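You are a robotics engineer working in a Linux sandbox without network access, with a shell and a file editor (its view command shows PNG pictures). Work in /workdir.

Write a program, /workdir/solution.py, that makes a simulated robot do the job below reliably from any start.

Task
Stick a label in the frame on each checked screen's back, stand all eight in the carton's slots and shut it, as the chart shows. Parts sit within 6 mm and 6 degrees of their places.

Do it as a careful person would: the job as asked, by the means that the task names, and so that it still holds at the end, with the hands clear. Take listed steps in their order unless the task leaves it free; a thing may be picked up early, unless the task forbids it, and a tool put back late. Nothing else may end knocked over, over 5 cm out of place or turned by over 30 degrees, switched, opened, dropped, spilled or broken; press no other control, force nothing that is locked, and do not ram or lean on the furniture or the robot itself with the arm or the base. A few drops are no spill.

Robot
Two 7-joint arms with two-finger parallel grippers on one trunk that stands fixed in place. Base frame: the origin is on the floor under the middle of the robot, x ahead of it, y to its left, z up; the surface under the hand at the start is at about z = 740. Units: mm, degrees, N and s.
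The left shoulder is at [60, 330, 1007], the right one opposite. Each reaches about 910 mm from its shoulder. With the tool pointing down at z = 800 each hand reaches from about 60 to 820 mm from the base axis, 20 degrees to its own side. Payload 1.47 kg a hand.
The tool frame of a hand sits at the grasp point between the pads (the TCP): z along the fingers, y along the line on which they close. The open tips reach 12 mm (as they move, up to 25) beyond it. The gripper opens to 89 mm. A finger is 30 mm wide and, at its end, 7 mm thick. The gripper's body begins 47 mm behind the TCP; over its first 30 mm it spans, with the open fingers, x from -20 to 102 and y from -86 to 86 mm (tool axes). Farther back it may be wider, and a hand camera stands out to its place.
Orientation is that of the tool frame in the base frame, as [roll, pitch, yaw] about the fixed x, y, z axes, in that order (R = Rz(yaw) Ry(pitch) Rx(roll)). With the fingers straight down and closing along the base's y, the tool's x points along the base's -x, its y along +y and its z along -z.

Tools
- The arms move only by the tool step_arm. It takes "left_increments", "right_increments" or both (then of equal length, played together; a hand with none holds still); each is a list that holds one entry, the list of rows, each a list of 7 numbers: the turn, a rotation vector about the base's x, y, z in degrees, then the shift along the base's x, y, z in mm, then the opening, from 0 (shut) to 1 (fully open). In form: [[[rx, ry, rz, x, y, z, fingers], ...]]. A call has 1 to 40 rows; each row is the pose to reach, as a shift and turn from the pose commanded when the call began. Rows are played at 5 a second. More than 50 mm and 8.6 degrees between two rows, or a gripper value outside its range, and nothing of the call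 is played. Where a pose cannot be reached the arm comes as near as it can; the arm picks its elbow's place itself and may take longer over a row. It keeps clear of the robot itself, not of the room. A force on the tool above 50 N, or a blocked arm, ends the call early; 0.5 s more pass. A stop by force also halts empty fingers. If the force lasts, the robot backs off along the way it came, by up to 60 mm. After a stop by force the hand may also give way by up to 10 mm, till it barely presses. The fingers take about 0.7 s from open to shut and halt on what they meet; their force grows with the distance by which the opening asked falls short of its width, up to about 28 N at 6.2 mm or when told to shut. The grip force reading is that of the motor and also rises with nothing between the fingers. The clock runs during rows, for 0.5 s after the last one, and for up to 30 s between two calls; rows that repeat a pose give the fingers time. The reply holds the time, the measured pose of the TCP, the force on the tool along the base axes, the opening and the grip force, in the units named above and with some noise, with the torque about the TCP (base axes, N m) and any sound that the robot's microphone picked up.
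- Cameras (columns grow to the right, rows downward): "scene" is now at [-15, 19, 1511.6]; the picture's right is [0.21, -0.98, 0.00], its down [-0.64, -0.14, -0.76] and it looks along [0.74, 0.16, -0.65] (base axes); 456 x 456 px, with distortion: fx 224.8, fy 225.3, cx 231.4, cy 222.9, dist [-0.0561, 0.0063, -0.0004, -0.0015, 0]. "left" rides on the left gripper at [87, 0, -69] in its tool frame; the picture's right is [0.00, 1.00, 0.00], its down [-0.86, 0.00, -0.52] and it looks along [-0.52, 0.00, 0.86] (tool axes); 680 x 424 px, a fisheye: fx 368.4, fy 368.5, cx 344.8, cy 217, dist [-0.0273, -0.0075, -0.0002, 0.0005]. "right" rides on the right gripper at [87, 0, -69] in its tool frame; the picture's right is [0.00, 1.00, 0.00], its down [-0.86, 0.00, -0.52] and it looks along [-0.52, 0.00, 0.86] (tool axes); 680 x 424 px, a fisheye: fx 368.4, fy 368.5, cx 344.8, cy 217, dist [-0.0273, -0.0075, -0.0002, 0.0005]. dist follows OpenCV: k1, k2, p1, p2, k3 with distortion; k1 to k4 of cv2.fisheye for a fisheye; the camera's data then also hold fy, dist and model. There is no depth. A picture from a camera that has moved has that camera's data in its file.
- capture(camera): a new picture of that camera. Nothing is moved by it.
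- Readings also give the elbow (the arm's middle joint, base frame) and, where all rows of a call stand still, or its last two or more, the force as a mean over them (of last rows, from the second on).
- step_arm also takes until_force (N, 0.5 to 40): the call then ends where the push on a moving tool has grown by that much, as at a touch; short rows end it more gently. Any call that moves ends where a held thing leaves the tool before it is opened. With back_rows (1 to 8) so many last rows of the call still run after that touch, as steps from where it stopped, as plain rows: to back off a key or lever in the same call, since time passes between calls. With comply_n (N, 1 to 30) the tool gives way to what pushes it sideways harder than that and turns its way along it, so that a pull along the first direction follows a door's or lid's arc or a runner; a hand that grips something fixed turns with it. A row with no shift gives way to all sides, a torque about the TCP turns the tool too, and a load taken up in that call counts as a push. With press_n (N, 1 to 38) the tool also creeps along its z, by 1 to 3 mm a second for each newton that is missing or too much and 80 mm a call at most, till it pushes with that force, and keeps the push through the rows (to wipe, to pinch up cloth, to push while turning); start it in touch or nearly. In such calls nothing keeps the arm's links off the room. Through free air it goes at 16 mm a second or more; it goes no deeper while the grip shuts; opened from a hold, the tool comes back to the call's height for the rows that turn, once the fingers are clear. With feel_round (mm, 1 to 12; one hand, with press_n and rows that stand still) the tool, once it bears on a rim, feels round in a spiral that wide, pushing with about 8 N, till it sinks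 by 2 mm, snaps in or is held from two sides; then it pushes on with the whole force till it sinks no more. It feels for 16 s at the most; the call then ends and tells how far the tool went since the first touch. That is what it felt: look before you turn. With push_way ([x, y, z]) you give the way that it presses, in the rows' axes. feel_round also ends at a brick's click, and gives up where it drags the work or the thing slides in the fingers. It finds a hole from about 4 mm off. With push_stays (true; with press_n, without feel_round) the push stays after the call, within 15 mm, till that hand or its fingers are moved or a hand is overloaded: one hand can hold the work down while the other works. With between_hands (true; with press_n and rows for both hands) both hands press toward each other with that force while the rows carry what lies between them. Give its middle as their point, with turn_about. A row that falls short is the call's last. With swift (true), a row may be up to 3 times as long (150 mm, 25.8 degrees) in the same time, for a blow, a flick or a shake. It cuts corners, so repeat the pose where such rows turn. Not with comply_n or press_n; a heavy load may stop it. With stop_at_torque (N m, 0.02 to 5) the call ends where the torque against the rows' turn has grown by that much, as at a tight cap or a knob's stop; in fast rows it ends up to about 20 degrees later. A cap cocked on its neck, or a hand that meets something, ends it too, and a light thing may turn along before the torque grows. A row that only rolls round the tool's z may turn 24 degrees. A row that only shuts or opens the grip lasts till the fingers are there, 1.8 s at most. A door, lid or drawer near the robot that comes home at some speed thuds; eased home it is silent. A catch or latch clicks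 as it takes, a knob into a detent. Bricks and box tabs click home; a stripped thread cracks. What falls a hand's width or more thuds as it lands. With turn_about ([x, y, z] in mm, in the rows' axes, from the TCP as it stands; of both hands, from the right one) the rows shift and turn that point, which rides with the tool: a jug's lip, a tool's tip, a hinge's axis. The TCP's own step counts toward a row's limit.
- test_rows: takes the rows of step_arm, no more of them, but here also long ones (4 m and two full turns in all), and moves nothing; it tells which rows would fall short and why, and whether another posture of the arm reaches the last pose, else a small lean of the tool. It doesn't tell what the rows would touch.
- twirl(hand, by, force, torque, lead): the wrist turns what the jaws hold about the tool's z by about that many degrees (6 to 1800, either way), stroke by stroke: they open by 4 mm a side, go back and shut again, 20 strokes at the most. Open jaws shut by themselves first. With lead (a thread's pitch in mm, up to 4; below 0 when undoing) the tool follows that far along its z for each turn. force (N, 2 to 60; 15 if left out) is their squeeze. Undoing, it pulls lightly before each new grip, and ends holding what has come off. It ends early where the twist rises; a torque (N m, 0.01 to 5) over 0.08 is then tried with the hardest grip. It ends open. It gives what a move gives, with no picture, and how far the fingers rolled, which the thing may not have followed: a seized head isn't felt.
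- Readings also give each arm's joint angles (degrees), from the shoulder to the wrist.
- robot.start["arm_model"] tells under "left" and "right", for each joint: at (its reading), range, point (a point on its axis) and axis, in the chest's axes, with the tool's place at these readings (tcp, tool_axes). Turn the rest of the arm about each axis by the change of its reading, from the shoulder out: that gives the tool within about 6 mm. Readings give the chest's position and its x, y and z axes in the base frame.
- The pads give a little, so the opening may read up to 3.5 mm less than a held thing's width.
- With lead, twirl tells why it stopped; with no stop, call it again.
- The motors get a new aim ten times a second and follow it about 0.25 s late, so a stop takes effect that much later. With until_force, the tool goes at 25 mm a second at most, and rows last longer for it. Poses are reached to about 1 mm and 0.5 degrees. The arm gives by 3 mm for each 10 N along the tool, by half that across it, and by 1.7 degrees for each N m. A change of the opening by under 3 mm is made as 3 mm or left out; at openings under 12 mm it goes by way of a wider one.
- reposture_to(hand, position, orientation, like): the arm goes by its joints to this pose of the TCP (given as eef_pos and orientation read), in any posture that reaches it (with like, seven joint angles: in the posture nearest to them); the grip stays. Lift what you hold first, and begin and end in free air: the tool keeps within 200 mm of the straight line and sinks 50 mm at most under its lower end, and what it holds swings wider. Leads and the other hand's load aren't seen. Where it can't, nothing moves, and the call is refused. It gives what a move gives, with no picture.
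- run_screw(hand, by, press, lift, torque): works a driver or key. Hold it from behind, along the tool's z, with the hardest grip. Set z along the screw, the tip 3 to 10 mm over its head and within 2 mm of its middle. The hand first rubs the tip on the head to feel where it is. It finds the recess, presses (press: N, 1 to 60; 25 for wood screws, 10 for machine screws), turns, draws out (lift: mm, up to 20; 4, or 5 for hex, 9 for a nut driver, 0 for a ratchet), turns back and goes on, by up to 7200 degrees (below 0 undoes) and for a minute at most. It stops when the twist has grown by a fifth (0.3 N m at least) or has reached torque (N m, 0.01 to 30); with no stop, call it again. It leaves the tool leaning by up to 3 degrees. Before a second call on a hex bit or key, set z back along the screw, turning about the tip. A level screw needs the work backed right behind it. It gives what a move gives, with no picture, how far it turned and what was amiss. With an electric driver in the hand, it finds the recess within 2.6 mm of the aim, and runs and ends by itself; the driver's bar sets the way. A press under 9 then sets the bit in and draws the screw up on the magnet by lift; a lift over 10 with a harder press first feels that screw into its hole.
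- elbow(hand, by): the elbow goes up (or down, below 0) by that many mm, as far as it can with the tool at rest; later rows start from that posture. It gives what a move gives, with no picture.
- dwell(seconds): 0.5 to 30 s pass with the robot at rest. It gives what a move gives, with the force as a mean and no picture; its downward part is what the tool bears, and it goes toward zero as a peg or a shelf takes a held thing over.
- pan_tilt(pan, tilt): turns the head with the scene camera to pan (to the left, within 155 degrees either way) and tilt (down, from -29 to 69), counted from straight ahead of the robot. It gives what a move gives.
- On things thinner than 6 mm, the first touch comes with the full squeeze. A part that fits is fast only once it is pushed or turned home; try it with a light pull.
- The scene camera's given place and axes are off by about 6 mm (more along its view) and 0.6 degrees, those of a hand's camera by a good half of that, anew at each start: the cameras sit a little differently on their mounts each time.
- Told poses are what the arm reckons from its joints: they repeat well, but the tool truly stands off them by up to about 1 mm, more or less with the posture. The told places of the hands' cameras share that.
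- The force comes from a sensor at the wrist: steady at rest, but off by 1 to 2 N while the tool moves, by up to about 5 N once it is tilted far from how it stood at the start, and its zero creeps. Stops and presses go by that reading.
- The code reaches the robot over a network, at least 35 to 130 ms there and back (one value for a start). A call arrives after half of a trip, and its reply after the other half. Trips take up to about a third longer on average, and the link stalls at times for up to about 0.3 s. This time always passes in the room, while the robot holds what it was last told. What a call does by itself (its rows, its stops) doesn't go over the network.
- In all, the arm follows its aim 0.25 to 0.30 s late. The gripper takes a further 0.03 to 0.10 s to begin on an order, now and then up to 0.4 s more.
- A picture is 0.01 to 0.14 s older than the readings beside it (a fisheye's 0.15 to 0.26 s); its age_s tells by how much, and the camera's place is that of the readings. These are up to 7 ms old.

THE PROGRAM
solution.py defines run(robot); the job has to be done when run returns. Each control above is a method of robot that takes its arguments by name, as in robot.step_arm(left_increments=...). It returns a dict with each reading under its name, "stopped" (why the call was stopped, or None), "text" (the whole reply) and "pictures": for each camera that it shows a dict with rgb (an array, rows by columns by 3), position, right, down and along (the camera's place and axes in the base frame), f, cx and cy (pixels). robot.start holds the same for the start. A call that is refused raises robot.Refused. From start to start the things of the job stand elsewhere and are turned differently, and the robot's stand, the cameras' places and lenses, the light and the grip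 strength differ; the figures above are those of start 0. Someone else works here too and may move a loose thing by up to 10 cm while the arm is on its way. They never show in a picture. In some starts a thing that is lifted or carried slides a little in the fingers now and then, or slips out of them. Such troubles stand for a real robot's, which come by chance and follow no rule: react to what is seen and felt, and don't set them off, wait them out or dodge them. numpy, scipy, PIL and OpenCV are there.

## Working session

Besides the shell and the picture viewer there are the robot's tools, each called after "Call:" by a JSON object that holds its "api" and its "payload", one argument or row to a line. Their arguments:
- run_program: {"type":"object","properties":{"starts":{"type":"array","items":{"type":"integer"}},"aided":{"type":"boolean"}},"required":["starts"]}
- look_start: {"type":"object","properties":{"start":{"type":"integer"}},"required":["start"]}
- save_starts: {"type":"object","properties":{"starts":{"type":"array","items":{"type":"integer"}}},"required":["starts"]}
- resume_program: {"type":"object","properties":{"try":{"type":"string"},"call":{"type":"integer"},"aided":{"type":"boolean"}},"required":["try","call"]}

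Start 0 reads:
clock: 0.0
left_eef_pos: [425.8, 352.2, 1033.8]
left_orientation: [180.0, 0.0, 179.9]
left_wrist_force: [0.0, 0.0, 0.0]
left_torque: [0.0, 0.0, 0.0]
left_width: 88.7
left_finger_force: 0.0
left_joint angles: [70.2, -45.3, -53.1, 125.0, -34.8, 86.9, -150.8]
left_elbow: [37.0, 519.0, 1235.0]
right_eef_pos: [380.9, -90.1, 1101.2]
right_orientation: [-180.0, -0.3, 179.9]
right_wrist_force: [0.0, 0.0, 0.0]
right_torque: [0.0, 0.0, 0.0]
right_width: 88.7
right_finger_force: 0.1
right_joint angles: [46.8, -14.7, -8.6, 110.0, -2.0, 84.8, -141.2]
right_elbow: [49.1, -352.9, 1304.1]
chest position: [-0.0, -0.1, 1007.0]
chest axes: [[1.0, 0.0, 0.0], [0.0, 1.0, 0.0], [0.0, 0.0, 1.0]]
head pan, tilt: [12.4, 40.6]
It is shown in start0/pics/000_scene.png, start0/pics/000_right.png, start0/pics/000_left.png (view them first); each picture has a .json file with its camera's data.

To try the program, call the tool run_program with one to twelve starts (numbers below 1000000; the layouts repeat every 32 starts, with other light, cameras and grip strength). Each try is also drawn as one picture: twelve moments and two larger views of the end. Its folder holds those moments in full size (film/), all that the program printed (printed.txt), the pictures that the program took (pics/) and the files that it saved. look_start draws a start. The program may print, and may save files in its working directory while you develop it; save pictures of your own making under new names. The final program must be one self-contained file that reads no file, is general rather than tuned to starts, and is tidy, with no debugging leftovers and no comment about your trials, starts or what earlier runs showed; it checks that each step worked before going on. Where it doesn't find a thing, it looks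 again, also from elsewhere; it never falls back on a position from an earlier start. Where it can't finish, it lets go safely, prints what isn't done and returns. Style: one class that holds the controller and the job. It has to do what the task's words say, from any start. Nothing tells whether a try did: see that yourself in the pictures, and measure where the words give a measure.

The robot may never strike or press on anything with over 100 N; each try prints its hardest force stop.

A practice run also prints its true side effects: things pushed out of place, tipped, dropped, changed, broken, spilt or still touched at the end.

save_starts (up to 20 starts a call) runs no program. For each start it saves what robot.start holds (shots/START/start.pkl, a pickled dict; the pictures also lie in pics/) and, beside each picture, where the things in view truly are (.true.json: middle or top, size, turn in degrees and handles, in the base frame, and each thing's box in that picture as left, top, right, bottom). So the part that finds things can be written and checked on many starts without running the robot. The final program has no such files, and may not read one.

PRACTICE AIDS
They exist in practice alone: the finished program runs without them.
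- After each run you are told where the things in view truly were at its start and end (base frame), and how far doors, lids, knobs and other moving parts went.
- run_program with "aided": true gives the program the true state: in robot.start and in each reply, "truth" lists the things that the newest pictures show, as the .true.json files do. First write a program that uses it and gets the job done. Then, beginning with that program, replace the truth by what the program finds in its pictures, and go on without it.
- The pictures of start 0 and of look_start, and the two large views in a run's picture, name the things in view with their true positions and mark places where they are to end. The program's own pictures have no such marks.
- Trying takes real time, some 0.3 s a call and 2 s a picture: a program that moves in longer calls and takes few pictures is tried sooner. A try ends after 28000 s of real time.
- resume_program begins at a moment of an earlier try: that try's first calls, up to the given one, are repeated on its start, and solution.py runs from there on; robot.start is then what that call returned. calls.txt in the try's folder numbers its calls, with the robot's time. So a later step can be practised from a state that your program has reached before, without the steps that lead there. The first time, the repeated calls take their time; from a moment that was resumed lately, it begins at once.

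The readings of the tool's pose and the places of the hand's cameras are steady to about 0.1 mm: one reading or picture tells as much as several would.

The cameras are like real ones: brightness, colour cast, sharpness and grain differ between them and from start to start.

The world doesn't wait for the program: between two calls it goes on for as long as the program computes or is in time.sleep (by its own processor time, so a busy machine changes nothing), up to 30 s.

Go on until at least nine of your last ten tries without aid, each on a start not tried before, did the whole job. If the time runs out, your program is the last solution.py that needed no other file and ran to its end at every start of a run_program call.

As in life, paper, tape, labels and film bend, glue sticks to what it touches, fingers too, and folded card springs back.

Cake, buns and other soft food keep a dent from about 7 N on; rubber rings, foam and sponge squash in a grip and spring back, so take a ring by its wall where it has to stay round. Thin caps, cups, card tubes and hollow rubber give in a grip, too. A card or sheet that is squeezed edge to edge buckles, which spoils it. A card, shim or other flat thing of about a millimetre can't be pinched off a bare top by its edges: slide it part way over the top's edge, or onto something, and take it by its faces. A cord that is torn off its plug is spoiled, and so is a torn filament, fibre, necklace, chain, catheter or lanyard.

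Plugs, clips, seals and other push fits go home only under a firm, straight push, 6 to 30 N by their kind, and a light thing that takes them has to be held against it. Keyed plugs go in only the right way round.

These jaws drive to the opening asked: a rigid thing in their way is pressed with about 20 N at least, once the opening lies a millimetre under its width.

```bash
cd /workdir; ls -laR . | head -50; cat start0/pics/*.json; nproc; free -g; python3 -V
```

```text
.:
total 16
drwxr-xr-x  4 agent agent 4096 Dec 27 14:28 .
drwxr-xr-x 22 root  root  4096 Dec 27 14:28 ..
drwxr-xr-x  2 agent agent 4096 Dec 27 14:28 pics
drwxr-xr-x  3 agent agent 4096 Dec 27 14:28 start0

./pics:
total 8
drwxr-xr-x 2 agent agent 4096 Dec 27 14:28 .
drwxr-xr-x 4 agent agent 4096 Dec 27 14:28 ..

./start0:
total 12
drwxr-xr-x 3 agent agent 4096 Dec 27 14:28 .
drwxr-xr-x 4 agent agent 4096 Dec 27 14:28 ..
drwxr-xr-x 2 agent agent 4096 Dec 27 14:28 pics

./start0/pics:
total 1144
drwxr-xr-x 2 agent agent   4096 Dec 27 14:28 .
drwxr-xr-x 3 agent agent   4096 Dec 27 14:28 ..
-rw-r--r-- 1 agent agent    270 Jan  1  1970 000_left.json
-rw-r--r-- 1 agent agent 418583 Jan  1  1970 000_left.png
-rw-r--r-- 1 agent agent    273 Jan  1  1970 000_right.json
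-rw-r--r-- 1 agent agent 431014 Jan  1  1970 000_right.png
-rw-r--r-- 1 agent agent    273 Jan  1  1970 000_scene.json
-rw-r--r-- 1 agent agent 292129 Jan  1  1970 000_scene.png
{"position": [338.7, 352.8, 1102.9], "right": [0.0004, 1.0, -0.0], "down": [0.8563, -0.0003, 0.5164], "along": [0.5164, -0.0002, -0.8563], "f": 368.4, "cx": 344.8, "cy": 217.0, "fy": 368.5, "dist": [-0.0273, -0.0075, -0.0002, 0.0005], "model": "fisheye", "age_s": 0.222}{"position": [294.5, -90.8, 1171.4], "right": [0.0008, 1.0, -0.0009], "down": [0.8587, -0.0002, 0.5124], "along": [0.5124, -0.0011, -0.8588], "f": 368.4, "cx": 344.8, "cy": 217.0, "fy": 368.5, "dist": [-0.0273, -0.0075, -0.0002, 0.0005], "model": "fisheye", "age_s": 0.203}{"position": [-15.0, 19.0, 1511.6], "right": [0.2141, -0.9768, 0.0], "down": [-0.636, -0.1394, -0.759], "along": [0.7414, 0.1625, -0.6511], "f": 224.8, "cx": 231.4, "cy": 222.9, "fy": 225.3, "dist": [-0.0561, 0.0063, -0.0004, -0.0015, 0], "model": "radial", "age_s": 0.037}2
               total        used        free      shared  buff/cache   available
Mem:               3           0           3           0           0           3
Swap:              0           0           0
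Python 3.13.15
```

View /workdir/start0/pics/000_scene.png

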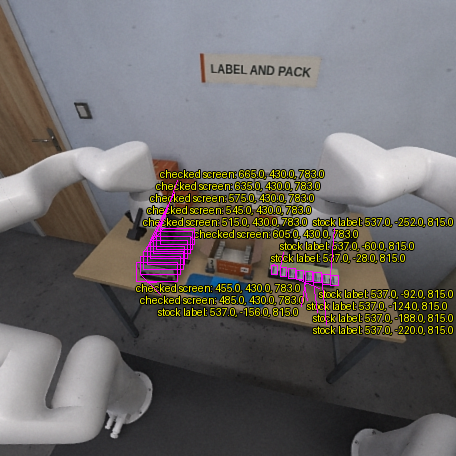

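View /workdir/start0/pics/000_right.png

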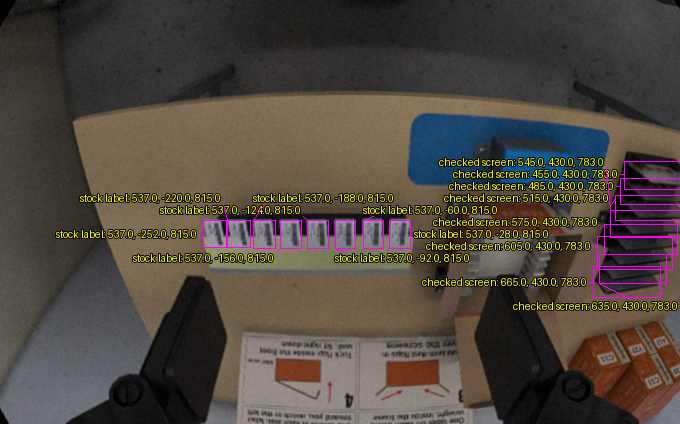

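View /workdir/start0/pics/000_left.png

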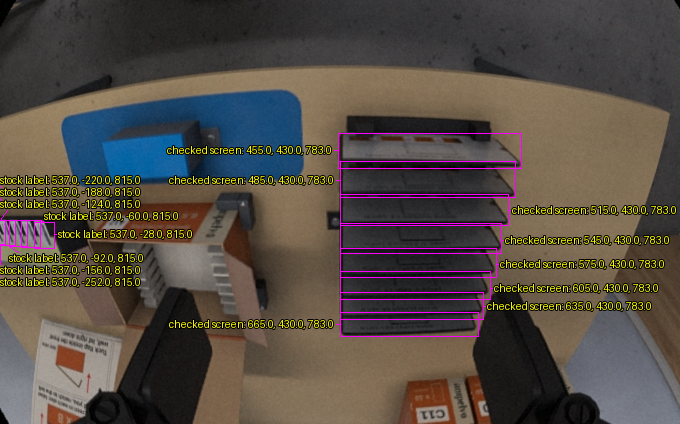

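Call:
{"api": "save_starts", "payload": {
  "starts": [0,1,2,3,4,5,6,7,8,9,10,11,12,13,14,15]
}}

```text
shots/0: start.pkl, pics/000_scene.true.json, pics/000_right.true.json, pics/000_left.true.json
shots/1: start.pkl, pics/000_scene.true.json, pics/000_right.true.json, pics/000_left.true.json
shots/2: start.pkl, pics/000_scene.true.json, pics/000_right.true.json, pics/000_left.true.json
shots/3: start.pkl, pics/000_scene.true.json, pics/000_right.true.json, pics/000_left.true.json
shots/4: start.pkl, pics/000_scene.true.json, pics/000_right.true.json, pics/000_left.true.json
shots/5: start.pkl, pics/000_scene.true.json, pics/000_right.true.json, pics/000_left.true.json
shots/6: start.pkl, pics/000_scene.true.json, pics/000_right.true.json, pics/000_left.true.json
shots/7: start.pkl, pics/000_scene.true.json, pics/000_right.true.json, pics/000_left.true.json
shots/8: start.pkl, pics/000_scene.true.json, pics/000_right.true.json, pics/000_left.true.json
shots/9: start.pkl, pics/000_scene.true.json, pics/000_right.true.json, pics/000_left.true.json
shots/10: start.pkl, pics/000_scene.true.json, pics/000_right.true.json, pics/000_left.true.json
shots/11: start.pkl, pics/000_scene.true.json, pics/000_right.true.json, pics/000_left.true.json
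shots/12: start.pkl, pics/000_scene.true.json, pics/000_right.true.json, pics/000_left.true.json
shots/13: start.pkl, pics/000_scene.true.json, pics/000_right.true.json, pics/000_left.true.json
shots/14: start.pkl, pics/000_scene.true.json, pics/000_right.true.json, pics/000_left.true.json
shots/15: start.pkl, pics/000_scene.true.json, pics/000_right.true.json, pics/000_left.true.json
```

Call:
{"api": "look_start", "payload": {
  "start": 1
}}

```text
clock: 0.0
left_eef_pos: [359.0, 292.0, 1089.1]
left_orientation: [-180.0, 0.1, -180.0]
left_wrist_force: [0.0, 0.0, 0.0]
left_torque: [0.0, 0.0, 0.0]
left_width: 88.9
left_finger_force: 0.1
left_joint angles: [70.4, -50.0, -37.8, 125.5, -28.3, 96.9, -139.8]
left_elbow: [23.8, 527.0, 1227.1]
right_eef_pos: [462.2, -24.2, 1086.3]
right_orientation: [180.0, 0.0, -180.0]
right_wrist_force: [0.0, 0.0, 0.0]
right_torque: [0.0, 0.0, 0.0]
right_width: 88.9
right_finger_force: 0.1
right_joint angles: [24.6, 5.6, 13.5, 90.8, -1.3, 83.7, -141.8]
right_elbow: [126.9, -285.9, 1294.1]
chest position: [-0.0, -0.2, 1007.1]
chest axes: [[1.0, 0.0, 0.0], [0.0, 1.0, 0.0], [0.0, 0.0, 1.0]]
head pan, tilt: [14.7, 44.8]
pictures: runs/002_start1/pics/000_scene.png, runs/002_start1/pics/000_right.png, runs/002_start1/pics/000_left.png
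```

```bash
cd /workdir; ls -R shots/0 runs; cat shots/0/pics/000_scene.true.json; echo; cat shots/0/pics/000_left.true.json; echo; python3 -c "
import pickle
s=pickle.load(open('shots/0/start.pkl','rb'))
for k,v in s.items():
    if k=='pictures':
        for c,p in v.items(): print(c,{kk:(vv if kk!='rgb' else vv.shape) for kk,vv in p.items()})
    else: print(k,repr(v))
"
```

```text
runs:
002_start1

runs/002_start1:
pics

runs/002_start1/pics:
000_left.json
000_left.png
000_right.json
000_right.png
000_scene.json
000_scene.png

shots/0:
pics
start.pkl

shots/0/pics:
000_left.json
000_left.png
000_left.true.json
000_right.json
000_right.png
000_right.true.json
000_scene.json
000_scene.png
000_scene.true.json
{"time_s": 0.0, "things": [{"name": "checked screen", "centre": [455.0, 430.0, 783.0], "size": [75.0, 163.0, 3.0], "yaw": 0.0, "tilt": 90, "foot_top_z": [746.0, 821.0], "box": [136, 262, 177, 281]}, {"name": "stock label", "centre": [537.0, -28.0, 815.0], "size": [22.0, 40.0, 0.0], "yaw": -90.0, "tilt": 0, "foot_top_z": [815.0, 816.0], "box": [271, 265, 277, 274]}, {"name": "checked screen", "centre": [485.0, 430.0, 783.0], "size": [75.0, 163.0, 3.0], "yaw": 0.0, "tilt": 90, "foot_top_z": [746.0, 821.0], "box": [140, 256, 180, 274]}, {"name": "stock label", "centre": [537.0, -60.0, 815.0], "size": [22.0, 40.0, 0.0], "yaw": -90.0, "tilt": 0, "foot_top_z": [815.0, 816.0], "box": [280, 267, 286, 276]}, {"name": "checked screen", "centre": [515.0, 430.0, 783.0], "size": [75.0, 163.0, 3.0], "yaw": 0.0, "tilt": 90, "foot_top_z": [746.0, 821.0], "box": [143, 251, 183, 269]}, {"name": "stock label", "centre": [537.0, -92.0, 815.0], "size": [22.0, 40.0, 0.0], "yaw": -90.0, "tilt": 0, "foot_top_z": [815.0, 816.0], "box": [288, 268, 295, 278]}, {"name": "checked screen", "centre":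 [545.0, 430.0, 783.0], "size": [75.0, 163.0, 3.0], "yaw": 0.0, "tilt": 90, "foot_top_z": [746.0, 821.0], "box": [147, 246, 184, 264]}, {"name": "stock label", "centre": [537.0, -124.0, 815.0], "size": [22.0, 40.0, 0.0], "yaw": -90.0, "tilt": 0, "foot_top_z": [815.0, 816.0], "box": [296, 270, 303, 279]}, {"name": "checked screen", "centre": [575.0, 430.0, 783.0], "size": [75.0, 163.0, 3.0], "yaw": 0.0, "tilt": 90, "foot_top_z": [746.0, 821.0], "box": [150, 240, 187, 258]}, {"name": "stock label", "centre": [537.0, -156.0, 815.0], "size": [22.0, 40.0, 0.0], "yaw": -90.0, "tilt": 0, "foot_top_z": [815.0, 816.0], "box": [305, 271, 312, 281]}, {"name": "checked screen", "centre": [605.0, 430.0, 783.0], "size": [75.0, 163.0, 3.0], "yaw": 0.0, "tilt": 90, "foot_top_z": [746.0, 821.0], "box": [153, 236, 190, 253]}, {"name": "stock label", "centre": [537.0, -188.0, 815.0], "size": [22.0, 40.0, 0.0], "yaw": -90.0, "tilt": 0, "foot_top_z": [815.0, 816.0], "box": [313, 272, 321, 282]}, {"name": "checked screen", "centre": [635.0, 430.0, 783.0], "size": [75.0, 163.0, 3.0], "yaw": 0.0, "tilt": 90, "foot_top_z": [746.0, 821.0], "box": [156, 231, 192, 249]}, {"name": "stock label", "centre": [537.0, -220.0, 815.0], "size": [22.0, 40.0, 0.0], "yaw": -90.0, "tilt": 0, "foot_top_z": [815.0, 816.0], "box": [322, 274, 330, 284]}, {"name": "checked screen", "centre": [665.0, 430.0, 783.0], "size": [75.0, 163.0, 3.0], "yaw": 0.0, "tilt": 90, "foot_top_z": [746.0, 821.0], "box": [160, 228, 194, 244]}, {"name": "stock label", "centre": [537.0, -252.0, 815.0], "size": [22.0, 40.0, 0.0], "yaw": -90.0, "tilt": 0, "foot_top_z": [815.0, 816.0], "box": [330, 275, 338, 285]}]}
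{"time_s": 0.0, "things": [{"name": "checked screen", "centre": [455.0, 430.0, 783.0], "size": [75.0, 163.0, 3.0], "yaw": 0.0, "tilt": 90, "foot_top_z": [746.0, 821.0], "box": [338, 133, 521, 168]}, {"name": "stock label", "centre": [537.0, -28.0, 815.0], "size": [22.0, 40.0, 0.0], "yaw": -90.0, "tilt": 0, "foot_top_z": [815.0, 816.0], "box": [34, 222, 54, 248]}, {"name": "checked screen", "centre": [485.0, 430.0, 783.0], "size": [75.0, 163.0, 3.0], "yaw": 0.0, "tilt": 90, "foot_top_z": [746.0, 821.0], "box": [340, 161, 515, 197]}, {"name": "stock label", "centre": [537.0, -60.0, 815.0], "size": [22.0, 40.0, 0.0], "yaw": -90.0, "tilt": 0, "foot_top_z": [815.0, 816.0], "box": [21, 220, 40, 247]}, {"name": "checked screen", "centre": [515.0, 430.0, 783.0], "size": [75.0, 163.0, 3.0], "yaw": 0.0, "tilt": 90, "foot_top_z": [746.0, 821.0], "box": [340, 194, 508, 225]}, {"name": "stock label", "centre": [537.0, -92.0, 815.0], "size": [22.0, 40.0, 0.0], "yaw": -90.0, "tilt": 0, "foot_top_z": [815.0, 816.0], "box": [9, 220, 27, 246]}, {"name": "checked screen", "centre": [545.0, 430.0, 783.0], "size": [75.0, 163.0, 3.0], "yaw": 0.0, "tilt": 90, "foot_top_z": [746.0, 821.0], "box": [340, 223, 501, 253]}, {"name": "stock label", "centre": [537.0, -124.0, 815.0], "size": [22.0, 40.0, 0.0], "yaw": -90.0, "tilt": 0, "foot_top_z": [815.0, 816.0], "box": [-1, 220, 15, 245]}, {"name": "checked screen", "centre": [575.0, 430.0, 783.0], "size": [75.0, 163.0, 3.0], "yaw": 0.0, "tilt": 90, "foot_top_z": [746.0, 821.0], "box": [340, 248, 496, 277]}, {"name": "stock label", "centre": [537.0, -156.0, 815.0], "size": [22.0, 40.0, 0.0], "yaw": -90.0, "tilt": 0, "foot_top_z": [815.0, 816.0], "box": [-11, 220, 5, 244]}, {"name": "checked screen", "centre": [605.0, 430.0, 783.0], "size": [75.0, 163.0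, 3.0], "yaw": 0.0, "tilt": 90, "foot_top_z": [746.0, 821.0], "box": [340, 271, 490, 299]}, {"name": "stock label", "centre": [537.0, -188.0, 815.0], "size": [22.0, 40.0, 0.0], "yaw": -90.0, "tilt": 0, "foot_top_z": [815.0, 816.0], "box": [-20, 220, -4, 243]}, {"name": "checked screen", "centre": [635.0, 430.0, 783.0], "size": [75.0, 163.0, 3.0], "yaw": 0.0, "tilt": 90, "foot_top_z": [746.0, 821.0], "box": [340, 292, 483, 319]}, {"name": "stock label", "centre": [537.0, -220.0, 815.0], "size": [22.0, 40.0, 0.0], "yaw": -90.0, "tilt": 0, "foot_top_z": [815.0, 816.0], "box": [-28, 220, -13, 242]}, {"name": "checked screen", "centre": [665.0, 430.0, 783.0], "size": [75.0, 163.0, 3.0], "yaw": 0.0, "tilt": 90, "foot_top_z": [746.0, 821.0], "box": [340, 312, 478, 336]}, {"name": "stock label", "centre": [537.0, -252.0, 815.0], "size": [22.0, 40.0, 0.0], "yaw": -90.0, "tilt": 0, "foot_top_z": [815.0, 816.0], "box": [-35, 220, -21, 241]}]}
stopped None
text 'clock: 0.0\nleft_eef_pos: [425.8, 352.2, 1033.8]\nleft_orientation: [180.0, 0.0, 179.9]\nleft_wrist_force: [0.0, 0.0, 0.0]\nleft_torque: [0.0, 0.0, 0.0]\nleft_width: 88.7\nleft_finger_force: 0.0\nleft_joint angles: [70.2, -45.3, -53.1, 125.0, -34.8, 86.9, -150.8]\nleft_elbow: [37.0, 519.0, 1235.0]\nright_eef_pos: [380.9, -90.1, 1101.2]\nright_orientation: [-180.0, -0.3, 179.9]\nright_wrist_force: [0.0, 0.0, 0.0]\nright_torque: [0.0, 0.0, 0.0]\nright_width: 88.7\nright_finger_force: 0.1\nright_joint angles: [46.8, -14.7, -8.6, 110.0, -2.0, 84.8, -141.2]\nright_elbow: [49.1, -352.9, 1304.1]\nchest position: [-0.0, -0.1, 1007.0]\nchest axes: [[1.0, 0.0, 0.0], [0.0, 1.0, 0.0], [0.0, 0.0, 1.0]]\nhead pan, tilt: [12.4, 40.6]'
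clock 0.0
left_eef_pos [425.8, 352.2, 1033.8]
left_orientation [180.0, 0.0, 179.9]
left_wrist_force [0.0, 0.0, 0.0]
left_torque [0.0, 0.0, 0.0]
left_width 88.7
left_finger_force 0.0
left_joint angles [70.2, -45.3, -53.1, 125.0, -34.8, 86.9, -150.8]
left_elbow [37.0, 519.0, 1235.0]
right_eef_pos [380.9, -90.1, 1101.2]
right_orientation [-180.0, -0.3, 179.9]
right_wrist_force [0.0, 0.0, 0.0]
right_torque [0.0, 0.0, 0.0]
right_width 88.7
right_finger_force 0.1
right_joint angles [46.8, -14.7, -8.6, 110.0, -2.0, 84.8, -141.2]
right_elbow [49.1, -352.9, 1304.1]
chest position [-0.0, -0.1, 1007.0]
chest axes [[1.0, 0.0, 0.0], [0.0, 1.0, 0.0], [0.0, 0.0, 1.0]]
head pan, tilt [12.4, 40.6]
scene {'position': array([ -15. ,   19. , 1511.6]), 'right': array([ 0.2141, -0.9768,  0.    ]), 'down': array([-0.636 , -0.1394, -0.759 ]), 'along': array([ 0.7414,  0.1625, -0.6511]), 'f': 224.8, 'cx': 231.4, 'cy': 222.9, 'fy': 225.3, 'dist': array([-0.0561,  0.0063, -0.0004, -0.0015,  0.    ]), 'model': 'radial', 'age_s': 0.037, 'rgb': (456, 456, 3)}
right {'position': array([ 294.5,  -90.8, 1171.4]), 'right': array([ 8.e-04,  1.e+00, -9.e-04]), 'down': array([ 8.587e-01, -2.000e-04,  5.124e-01]), 'along': array([ 0.5124, -0.0011, -0.8588]), 'f': 368.4, 'cx': 344.8, 'cy': 217.0, 'fy': 368.5, 'dist': array([-0.0273, -0.0075, -0.0002,  0.0005]), 'model': 'fisheye', 'age_s': 0.203, 'rgb': (424, 680, 3)}
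left {'position': array([ 338.7,  352.8, 1102.9]), 'right': array([ 4.e-04,  1.e+00, -0.e+00]), 'down': array([ 8.563e-01, -3.000e-04,  5.164e-01]), 'along': array([ 5.164e-01, -2.000e-04, -8.563e-01]), 'f': 368.4, 'cx': 344.8, 'cy': 217.0, 'fy': 368.5, 'dist': array([-0.0273, -0.0075, -0.0002,  0.0005]), 'model': 'fisheye', 'age_s': 0.222, 'rgb': (424, 680, 3)}
arm_model {'left': {'at': [70.24, -45.34, -53.1, 125.01, -34.76, 86.94, -150.84], 'range': [[-175.0, 175.0], [-116.0, 118.0], [-175.0, 175.0], [-3.0, 181.0], [-175.0, 175.0], [-95.0, 178.0], [-175.0, 175.0]], 'point': [[60.0, 330.0, 0.0], [60.0, 330.0, 0.0], [-10.5, 526.1, 205.9], [36.5, 519.5, 228.4], [359.5, 389.2, 273.7], [359.5, 389.2, 273.7], [425.8, 352.1, 176.6]], 'axis': [[0.0, 0.0, -1.0], [0.9411, 0.338, 0.0], [0.2405, -0.6694, -0.7029], [0.3751, 0.732, -0.5688], [-0.8712, 0.488, 0.0535], [0.4888, 0.8724, 0.0006], [-0.0002, -0.0006, 1.0]], 'slides': [False, False, False, False, False, False, False], 'tcp': [425.8, 352.2, 26.8], 'tool_axes': [[-1.0, 0.0018, -0.0002], [0.0018, 1.0, 0.0006], [0.0002, 0.0006, -1.0]]}, 'right': {'at': [46.79, -14.69, -8.57, 110.0, -2.03, 84.75, -141.16], 'range': [[-175.0, 175.0], [-116.0, 118.0], [-175.0, 175.0], [-3.0, 181.0], [-175.0, 175.0], [-95.0, 178.0], [-175.0, 175.0]], 'point': [[60.0, -330.0, 0.0], [60.0, -330.0, 0.0], [9.1, -384.2, 283.4], [49.2, -352.9, 296.6], [322.8, -137.4, 341.0], [322.8, -137.4, 341.0], [381.7, -89.9, 243.8]], 'axis': [[0.0, 0.0, 1.0], [-0.7289, 0.6846, 0.0], [-0.1736, -0.1848, 0.9673], [-0.6221, 0.782, 0.0378], [0.7768, 0.6226, -0.0953], [-0.6252, 0.7805, 0.0025], [-0.0045, -0.0004, -1.0]], 'slides': [False, False, False, False, False, False, False], 'tcp': [381.0, -90.0, 94.0], 'tool_axes': [[-1.0, 0.0024, 0.0045], [0.0024, 1.0, -0.0005],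 [-0.0045, -0.0004, -1.0]]}}
```

View /workdir/runs/002_start1/pics/000_right.png

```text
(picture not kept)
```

```bash
cd /workdir; python3 -c "
import json,pickle
for s in range(16):
    th={}
    for c in ['scene','left','right']:
        for t in json.load(open(f'shots/{s}/pics/000_{c}.true.json'))['things']:
            th[(t['name'],tuple(t['centre']))]=t
    sc=sorted([t['centre']+[t['yaw'],t['tilt']] for k,t in th.items() if 'screen' in k[0]])
    lb=sorted([t['centre']+[t['yaw']] for k,t in th.items() if 'label' in k[0]],key=lambda a:a[1])
    st=pickle.load(open(f'shots/{s}/start.pkl','rb'))
    print(s,set(k[0] for k in th),len(sc),sc[0],sc[-1],len(lb),lb[0],lb[-1],st['left_eef_pos'],st['right_eef_pos'],st['head pan, tilt'])
"
python3 -c "
from PIL import Image
ims=[Image.open(f'/workdir/shots/{s}/pics/000_scene.png').crop((60,130,420,360)).resize((720,460),Image.LANCZOS) for s in range(6)]
W=Image.new('RGB',(1440,1380))
for i,m in enumerate(ims): W.paste(m,((i%2)*720,(i//2)*460))
W.save('/workdir/pics/m1.png')
"
```

```text
0 {'stock label', 'checked screen'} 8 [455.0, 430.0, 783.0, 0.0, 90] [665.0, 430.0, 783.0, 0.0, 90] 8 [537.0, -252.0, 815.0, -90.0] [537.0, -28.0, 815.0, -90.0] [425.8, 352.2, 1033.8] [380.9, -90.1, 1101.2] [12.4, 40.6]
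1 {'stock label', 'checked screen'} 8 [355.0, 430.0, 783.0, 0.0, 90] [565.0, 430.0, 783.0, 0.0, 90] 8 [437.0, -252.0, 815.0, -90.0] [437.0, -28.0, 815.0, -90.0] [359.0, 292.0, 1089.1] [462.2, -24.2, 1086.3] [14.7, 44.8]
2 {'stock label', 'checked screen'} 8 [405.0, 330.0, 783.0, 0.0, 90] [615.0, 330.0, 783.0, 0.0, 90] 8 [487.0, -352.0, 815.0, -90.0] [487.0, -128.0, 815.0, -90.0] [362.3, 148.1, 1088.3] [365.4, -140.8, 1091.6] [2.2, 52.6]
3 {'stock label', 'checked screen'} 8 [455.0, 380.0, 783.0, 0.0, 90] [665.0, 380.0, 783.0, 0.0, 90] 8 [537.0, -302.0, 815.0, -90.0] [537.0, -78.0, 815.0, -90.0] [385.2, 256.7, 1070.3] [450.6, -105.5, 998.6] [5.4, 50.4]
4 {'stock label', 'checked screen'} 8 [405.0, 230.0, 783.0, 0.0, 90] [615.0, 230.0, 783.0, 0.0, 90] 8 [487.0, -452.0, 815.0, -90.0] [487.0, -228.0, 815.0, -90.0] [446.9, 120.1, 1015.6] [391.9, -246.0, 1102.4] [-5.6, 54.6]
5 {'stock label', 'checked screen'} 8 [505.0, 430.0, 783.0, 0.0, 90] [715.0, 430.0, 783.0, 0.0, 90] 8 [587.0, -252.0, 815.0, -90.0] [587.0, -28.0, 815.0, -90.0] [429.2, 340.3, 1050.9] [387.9, -52.8, 1056.2] [10.1, 36.2]
6 {'stock label', 'checked screen'} 8 [405.0, 330.0, 783.0, 0.0, 90] [615.0, 330.0, 783.0, 0.0, 90] 8 [487.0, -352.0, 815.0, -90.0] [487.0, -128.0, 815.0, -90.0] [429.2, 255.5, 1079.8] [358.8, -158.0, 1093.7] [2.8, 53.1]
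7 {'stock label', 'checked screen'} 8 [405.0, 380.0, 783.0, 0.0, 90] [615.0, 380.0, 783.0, 0.0, 90] 8 [487.0, -302.0, 815.0, -90.0] [487.0, -78.0, 815.0, -90.0] [382.7, 259.0, 1084.9] [440.1, -144.5, 1039.5] [7.4, 51.4]
8 {'stock label', 'checked screen'} 8 [405.0, 280.0, 783.0, 0.0, 90] [615.0, 280.0, 783.0, 0.0, 90] 8 [487.0, -402.0, 815.0, -90.0] [487.0, -178.0, 815.0, -90.0] [421.3, 191.3, 1036.6] [352.5, -170.4, 1100.3] [-4.8, 44.8]
9 {'stock label', 'checked screen'} 8 [455.0, 330.0, 783.0, 0.0, 90] [665.0, 330.0, 783.0, 0.0, 90] 8 [537.0, -352.0, 815.0, -90.0] [537.0, -128.0, 815.0, -90.0] [454.5, 276.2, 1046.7] [440.7, -140.4, 1008.5] [1.1, 46.9]
10 {'stock label', 'checked screen'} 8 [405.0, 330.0, 783.0, 0.0, 90] [615.0, 330.0, 783.0, 0.0, 90] 8 [487.0, -352.0, 815.0, -90.0] [487.0, -128.0, 815.0, -90.0] [417.1, 201.0, 1037.6] [430.2, -169.8, 1046.5] [2.5, 54.8]
11 {'stock label', 'checked screen'} 8 [455.0, 380.0, 783.0, 0.0, 90] [665.0, 380.0, 783.0, 0.0, 90] 8 [537.0, -302.0, 815.0, -90.0] [537.0, -78.0, 815.0, -90.0] [383.4, 258.7, 1102.5] [381.3, -90.0, 1079.6] [6.5, 46.5]
12 {'stock label', 'checked screen'} 8 [355.0, 380.0, 783.0, 0.0, 90] [565.0, 380.0, 783.0, 0.0, 90] 8 [437.0, -302.0, 815.0, -90.0] [437.0, -78.0, 815.0, -90.0] [379.0, 264.6, 1098.5] [456.7, -78.2, 1038.0] [6.3, 53.4]
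13 {'stock label', 'checked screen'} 8 [505.0, 280.0, 783.0, 0.0, 90] [715.0, 280.0, 783.0, 0.0, 90] 8 [587.0, -402.0, 815.0, -90.0] [587.0, -178.0, 815.0, -90.0] [470.4, 243.8, 1015.1] [413.9, -206.8, 1038.6] [4.0, 55.6]
14 {'stock label', 'checked screen'} 8 [405.0, 430.0, 783.0, 0.0, 90] [615.0, 430.0, 783.0, 0.0, 90] 8 [487.0, -252.0, 815.0, -90.0] [487.0, -28.0, 815.0, -90.0] [395.8, 351.6, 1088.4] [462.7, -23.2, 1074.0] [11.6, 50.9]
15 {'stock label', 'checked screen'} 8 [455.0, 330.0, 783.0, 0.0, 90] [665.0, 330.0, 783.0, 0.0, 90] 8 [537.0, -352.0, 815.0, -90.0] [537.0, -128.0, 815.0, -90.0] [389.9, 249.5, 1052.4] [427.2, -178.1, 1017.8] [-1.0, 47.5]
```

View /workdir/pics/m1.png

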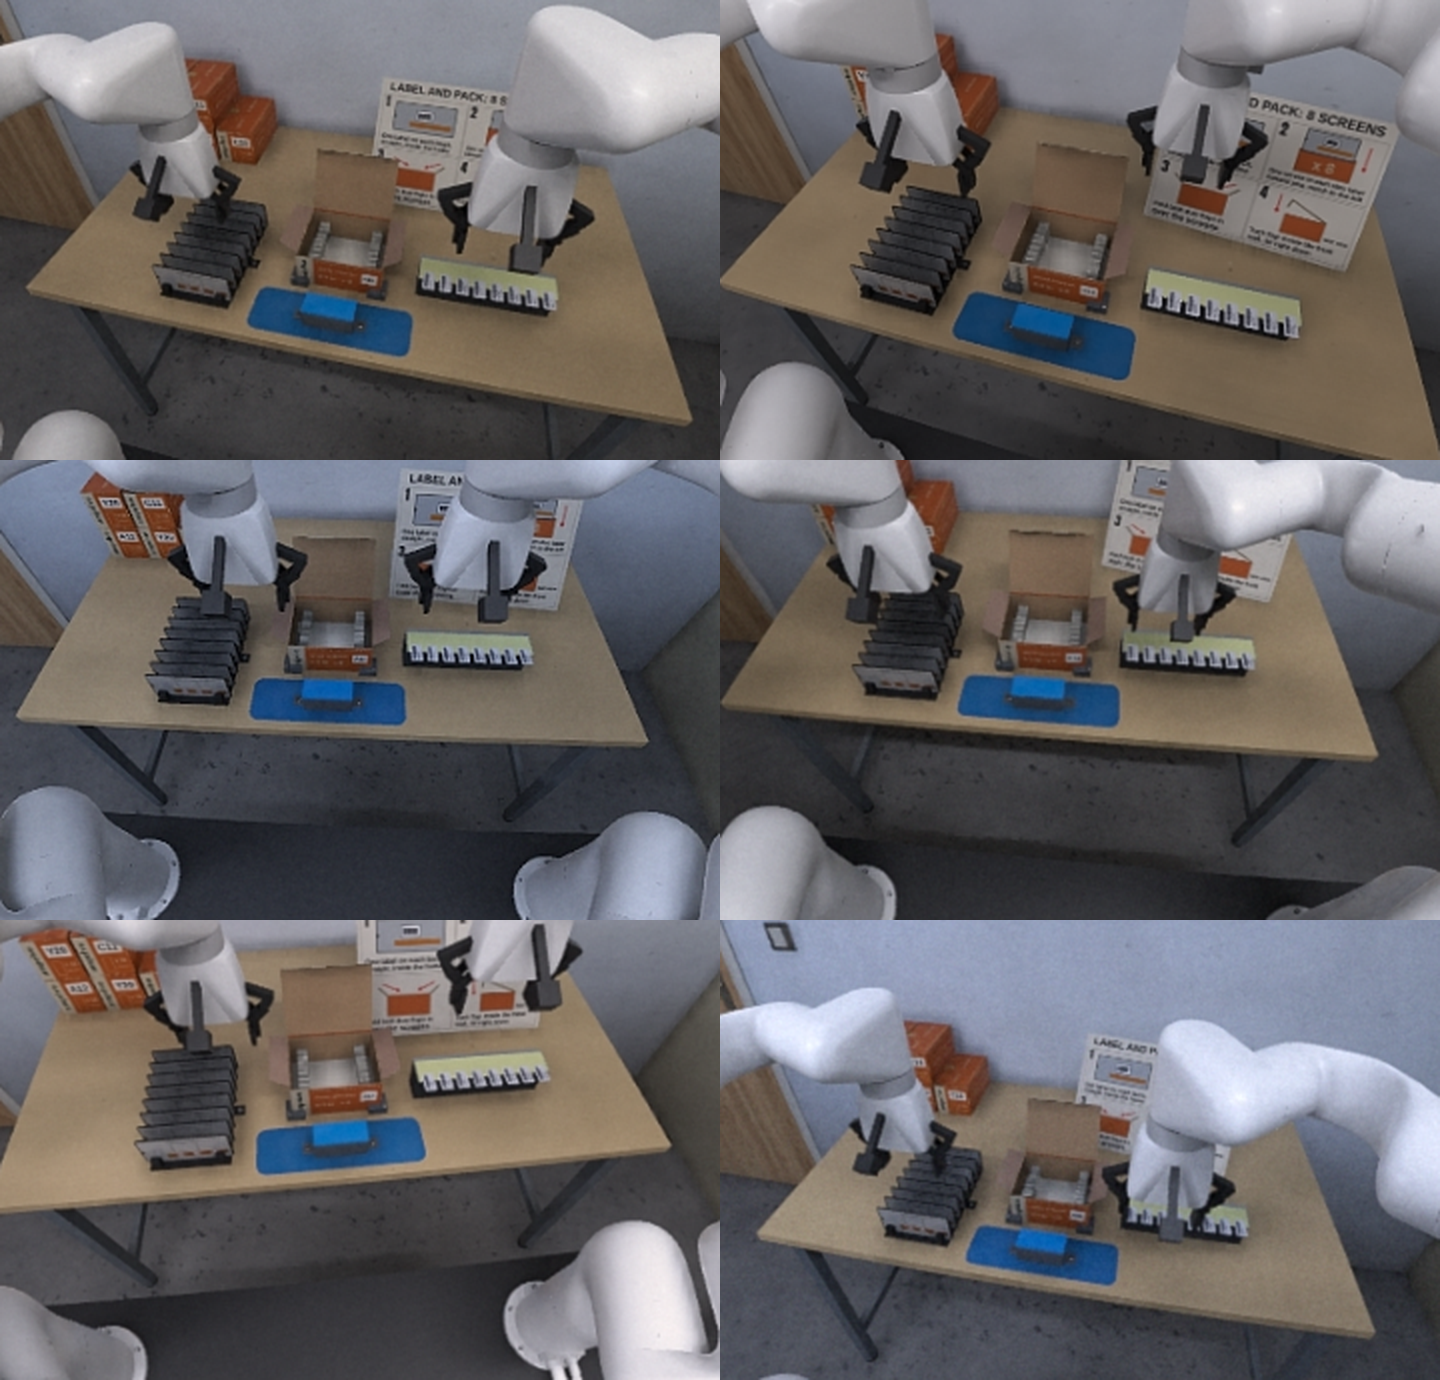

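```bash
mkdir -p /workdir/dev && cd /workdir/dev && cat > base.py <<'EOF'
import numpy as np, cv2, pickle, time
from scipy.spatial.transform import Rotation as Rot

DOWN = np.diag([-1.0, 1.0, -1.0])
def rot(axis, deg):
    v = {'x': (1, 0, 0), 'y': (0, 1, 0), 'z': (0, 0, 1)}[axis] if isinstance(axis, str) else axis
    return Rot.from_rotvec(np.radians(deg) * np.array(v, float)).as_matrix()
def V(*a): return np.array(a, float)

class Ctl:
    def __init__(s, robot):
        s.r = robot
        s.last = robot.start
        s.cmd = {}
        s.grip = {}
        s.n = 0
        for h in ('left', 'right'):
            s.sync(h)
            s.grip[h] = min(1.0, s.last[h + '_width'] / 88.8)
    def pose(s, h):
        return V(*s.last[h + '_eef_pos']), Rot.from_euler('xyz', s.last[h + '_orientation'], degrees=True).as_matrix()
    def sync(s, h):
        s.cmd[h] = s.pose(h)
    def force(s, h): return V(*s.last[h + '_wrist_force'])
    def rows(s, h, way, mm=40, deg=8):
        p0, R0 = s.cmd[h]
        out = []
        p, R, g = p0, R0, s.grip[h]
        for w in way:
            q = p if w[0] is None else V(*w[0])
            Q = R if w[1] is None else w[1]
            gg = g if len(w) < 3 or w[2] is None else w[2]
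            rv = Rot.from_matrix(Q @ R.T).as_rotvec()
            n = max(1, int(np.ceil(max(np.linalg.norm(q - p) / mm, np.degrees(np.linalg.norm(rv)) / deg))))
            for i in range(1, n + 1):
                out.append((p + (q - p) * i / n, Rot.from_rotvec(rv * i / n).as_matrix() @ R, gg))
            p, R, g = q, Q, gg
        return out
    def go(s, left=None, right=None, mm=40, deg=8, hold=0, quiet=False, **kw):
        plan = {h: s.rows(h, w, mm, deg) for h, w in (('left', left), ('right', right)) if w is not None}
        n = max(len(v) for v in plan.values()) + hold
        for h in plan: plan[h] += [plan[h][-1]] * (n - len(plan[h]))
        for k in range(0, n, 40):
            args = {}
            for h, v in plan.items():
                p0, R0 = s.cmd[h]
                args[h + '_increments'] = [[[*map(float, Rot.from_matrix(R @ R0.T).as_rotvec(degrees=True)), *map(float, p - p0), float(g)] for p, R, g in v[k:k + 40]]]
            s.last = s.r.step_arm(**args, **kw)
            for h, v in plan.items():
                e = v[k:k + 40][-1]
                s.cmd[h] = (e[0], e[1]); s.grip[h] = e[2]
            if s.last['stopped']:
                for h in plan: s.sync(h)
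                break
        if not quiet:
            for h in plan: s.show(h)
        return s.last['stopped']
    def show(s, h):
        L = s.last
        p, R = s.pose(h)
        e = np.degrees(np.linalg.norm(Rot.from_matrix(R @ s.cmd[h][1].T).as_rotvec()))
        print(f"t={L['clock']:.1f} {h} p={L[h+'_eef_pos']} o={L[h+'_orientation']} err={np.round(p-s.cmd[h][0],1)},{e:.1f} F={L[h+'_wrist_force']} T={L[h+'_torque']} w={L[h+'_width']} ff={L[h+'_finger_force']} q={L[h+'_joint angles']} stop={L['stopped']}")
        extra = [l for l in L['text'].split('\n') if not l.startswith(('left_', 'right_', 'clock', 'chest', 'head'))]
        if extra: print('   ', extra)
    def snap(s, cam, name=None):
        r = s.r.capture(camera=cam)
        pic = r['pictures'][cam]
        s.n += 1
        name = name or f'{s.n:02d}_{cam}'
        d = dict(pic); d['readings'] = {k: v for k, v in s.last.items() if k not in ('pictures',)}
        if 'truth' in r: d['truth'] = r['truth']
        pickle.dump(d, open(f'snap_{name}.pkl', 'wb'))
        return pic
EOF
cat > mk.sh <<'EOF'
#!/bin/bash
cat /workdir/dev/base.py "$@" > /workdir/solution.py
EOF
chmod +x mk.sh
cat > e1.py <<'EOF'

def run(robot):
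    c = Ctl(robot)
    c.go(right=[((560, -100, 960), rot('y', -45) @ DOWN)], left=[((450, 430, 950), DOWN)], hold=2)
    print(c.last['text']); print(c.last.keys(), c.last['pictures'].keys())
    c.snap('right', 'chart'); c.snap('left', 'rack')
    c.go(right=[((640, -120, 950), rot('y', -40) @ DOWN)], left=[((400, 430, 850), rot('y', -20) @ DOWN)], hold=2)
    c.snap('right', 'chart2'); c.snap('left', 'rack2')
    c.go(right=[((500, -140, 950), DOWN), ((520, -140, 880), DOWN)], left=[((400, 430, 950), DOWN), ((600, 180, 950), DOWN)], hold=2)
    c.snap('right', 'labels'); c.snap('left', 'carton')
    c.go(right=[((480, -140, 900), rot('y', -40) @ DOWN), ((480, -140, 830), rot('y', -50) @ DOWN)], left=[((430, 180, 880), DOWN)], hold=2)
    c.snap('right', 'labels2'); c.snap('left', 'block')
    c.go(left=[((400, 180, 830), rot('y', -35) @ DOWN)], hold=2)
    c.snap('left', 'block2'); c.snap('scene')
EOF
./mk.sh e1.py
```

```text
(no output)
```

Call:
{"api": "run_program", "payload": {
  "starts": [0],
  "aided": true
}}

```text
start 0: the program ran to its end; ended at 13 s after 15 calls; force stops 0; side effects: none; picture: runs/003_start0/film.png
truly, at the start (base frame, mm): checked screen middle [455.0, 430.0, 783.0], turned 0.0 degrees; stock label middle [537.0, -28.0, 815.0], turned -90.0 degrees; checked screen middle [485.0, 430.0, 783.0], turned 0.0 degrees; stock label middle [537.0, -60.0, 815.0], turned -90.0 degrees; checked screen middle [515.0, 430.0, 783.0], turned 0.0 degrees; stock label middle [537.0, -92.0, 815.0], turned -90.0 degrees; checked screen middle [545.0, 430.0, 783.0], turned 0.0 degrees; stock label middle [537.0, -124.0, 815.0], turned -90.0 degrees; checked screen middle [575.0, 430.0, 783.0], turned 0.0 degrees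; stock label middle [537.0, -156.0, 815.0], turned -90.0 degrees; checked screen middle [605.0, 430.0, 783.0], turned 0.0 degrees; stock label middle [537.0, -188.0, 815.0], turned -90.0 degrees; checked screen middle [635.0, 430.0, 783.0], turned 0.0 degrees; stock label middle [537.0, -220.0, 815.0], turned -90.0 degrees; checked screen middle [665.0, 430.0, 783.0], turned 0.0 degrees; stock label middle [537.0, -252.0, 815.0], turned -90.0 degrees
truly, at the end (base frame, mm): checked screen middle [455.0, 430.0, 783.0], turned 0.0 degrees; stock label middle [537.0, -28.0, 815.0], turned -90.0 degrees; checked screen middle [485.0, 430.0, 783.0], turned 0.0 degrees; stock label middle [537.0, -60.0, 815.0], turned -90.0 degrees; checked screen middle [515.0, 430.0, 783.0], turned 0.0 degrees; stock label middle [537.0, -92.0, 815.0], turned -90.0 degrees; checked screen middle [545.0, 430.0, 783.0], turned 0.0 degrees; stock label middle [537.0, -124.0, 815.0], turned -90.0 degrees; checked screen middle [575.0, 430.0, 783.0], turned 0.0 degrees; stock label middle [537.0, -156.0, 815.0], turned -90.0 degrees; checked screen middle [605.0, 430.0, 783.0], turned 0.0 degrees; stock label middle [537.0, -188.0, 815.0], turned -90.0 degrees; checked screen middle [635.0, 430.0, 783.0], turned 0.0 degrees; stock label middle [537.0, -220.0, 815.0], turned -90.0 degrees; checked screen middle [665.0, 430.0, 783.0], turned 0.0 degrees; stock label middle [537.0, -252.0, 815.0], turned -90.0 degrees
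ngles', 'right_elbow', "left joints allow a turn about the tool's z of", "right joints allow a turn about the tool's z of", 'chest position', 'chest axes', 'head pan, tilt', 'truth', 'pictures']) dict_keys([])
t=4.1 left p=[400.0, 430.2, 850.4] o=[-179.9, 20.0, -179.9] err=[0.  0.2 0.4],0.1 F=[0.3, 0.0, -0.1] T=[0.0, 0.03, 0.0] w=88.7 ff=0.1 q=[46.3, -58.3, -75.1, 159.5, -75.6, 47.6, -149.4] stop=None
    ["left joints allow a turn about the tool's z of: [20.0, -360.0]", "right joints allow a turn about the tool's z of: [360.0, -60.0]"]
t=4.1 right p=[640.2, -120.0, 949.7] o=[180.0, 40.1, 179.8] err=[ 0.2  0.  -0.3],0.2 F=[0.1, 0.2, 0.0] T=[-0.02, 0.01, -0.01] w=88.7 ff=0.1 q=[24.4, 11.7, -4.9, 119.4, -48.7, 15.9, -116.3] stop=None
    ["left joints allow a turn about the tool's z of: [20.0, -360.0]", "right joints allow a turn about the tool's z of: [360.0, -60.0]"]
t=7.8 left p=[599.8, 180.4, 949.7] o=[179.8, 0.0, 179.8] err=[-0.2  0.4 -0.3],0.3 F=[0.2, 0.0, -0.2] T=[-0.01, 0.03, -0.01] w=88.7 ff=0.0 q=[141.8, -37.7, -109.4, 94.7, -37.0, 74.6, -141.0] stop=None
    ["left joints allow a turn about the tool's z of: [40.0, -330.0]", "right joints allow a turn about the tool's z of: [340.0, -20.0]"]
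t=7.8 right p=[520.0, -140.4, 879.7] o=[-179.8, 0.2, -179.8] err=[ 0.  -0.4 -0.3],0.3 F=[0.0, 0.1, 0.0] T=[-0.02, 0.01, 0.0] w=88.7 ff=0.1 q=[17.2, 11.0, 5.6, 118.6, -1.7, 50.3, -156.5] stop=None
    ["left joints allow a turn about the tool's z of: [40.0, -330.0]", "right joints allow a turn about the tool's z of: [340.0, -20.0]"]
t=10.5 left p=[430.0, 180.0, 879.7] o=[179.8, 0.0, 179.8] err=[ 0.   0.  -0.3],0.3 F=[0.0, -0.3, 0.1] T=[0.03, 0.01, 0.0] w=88.7 ff=0.2 q=[101.7, -27.8, -76.4, 137.4, -33.9, 54.9, -132.0] stop=None
    ["left joints allow a turn about the tool's z of: [60.0, -330.0]", "right joints allow a turn about the tool's z of: [210.0, -140.0]"]
t=10.5 right p=[479.8, -140.1, 829.7] o=[-179.9, 50.1, -179.8] err=[-0.2 -0.1 -0.3],0.2 F=[0.1, 0.0, -0.1] T=[0.0, 0.01, 0.0] w=88.7 ff=0.1 q=[11.4, 4.0, 17.4, 146.4, -125.1, 27.9, -33.1] stop=None
    ["left joints allow a turn about the tool's z of: [60.0, -330.0]", "right joints allow a turn about the tool's z of: [210.0, -140.0]"]
t=12.8 left p=[399.9, 179.6, 830.1] o=[180.0, 35.0, -179.8] err=[-0.1 -0.4  0.1],0.2 F=[0.0, -0.2, -0.2] T=[0.03, -0.02, 0.02] w=88.7 ff=0.1 q=[71.5, -17.5, -50.4, 160.6, -100.4, 24.3, -67.7] stop=None
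    ["left joints allow a turn about the tool's z of: [110.0, -250.0]"]
```

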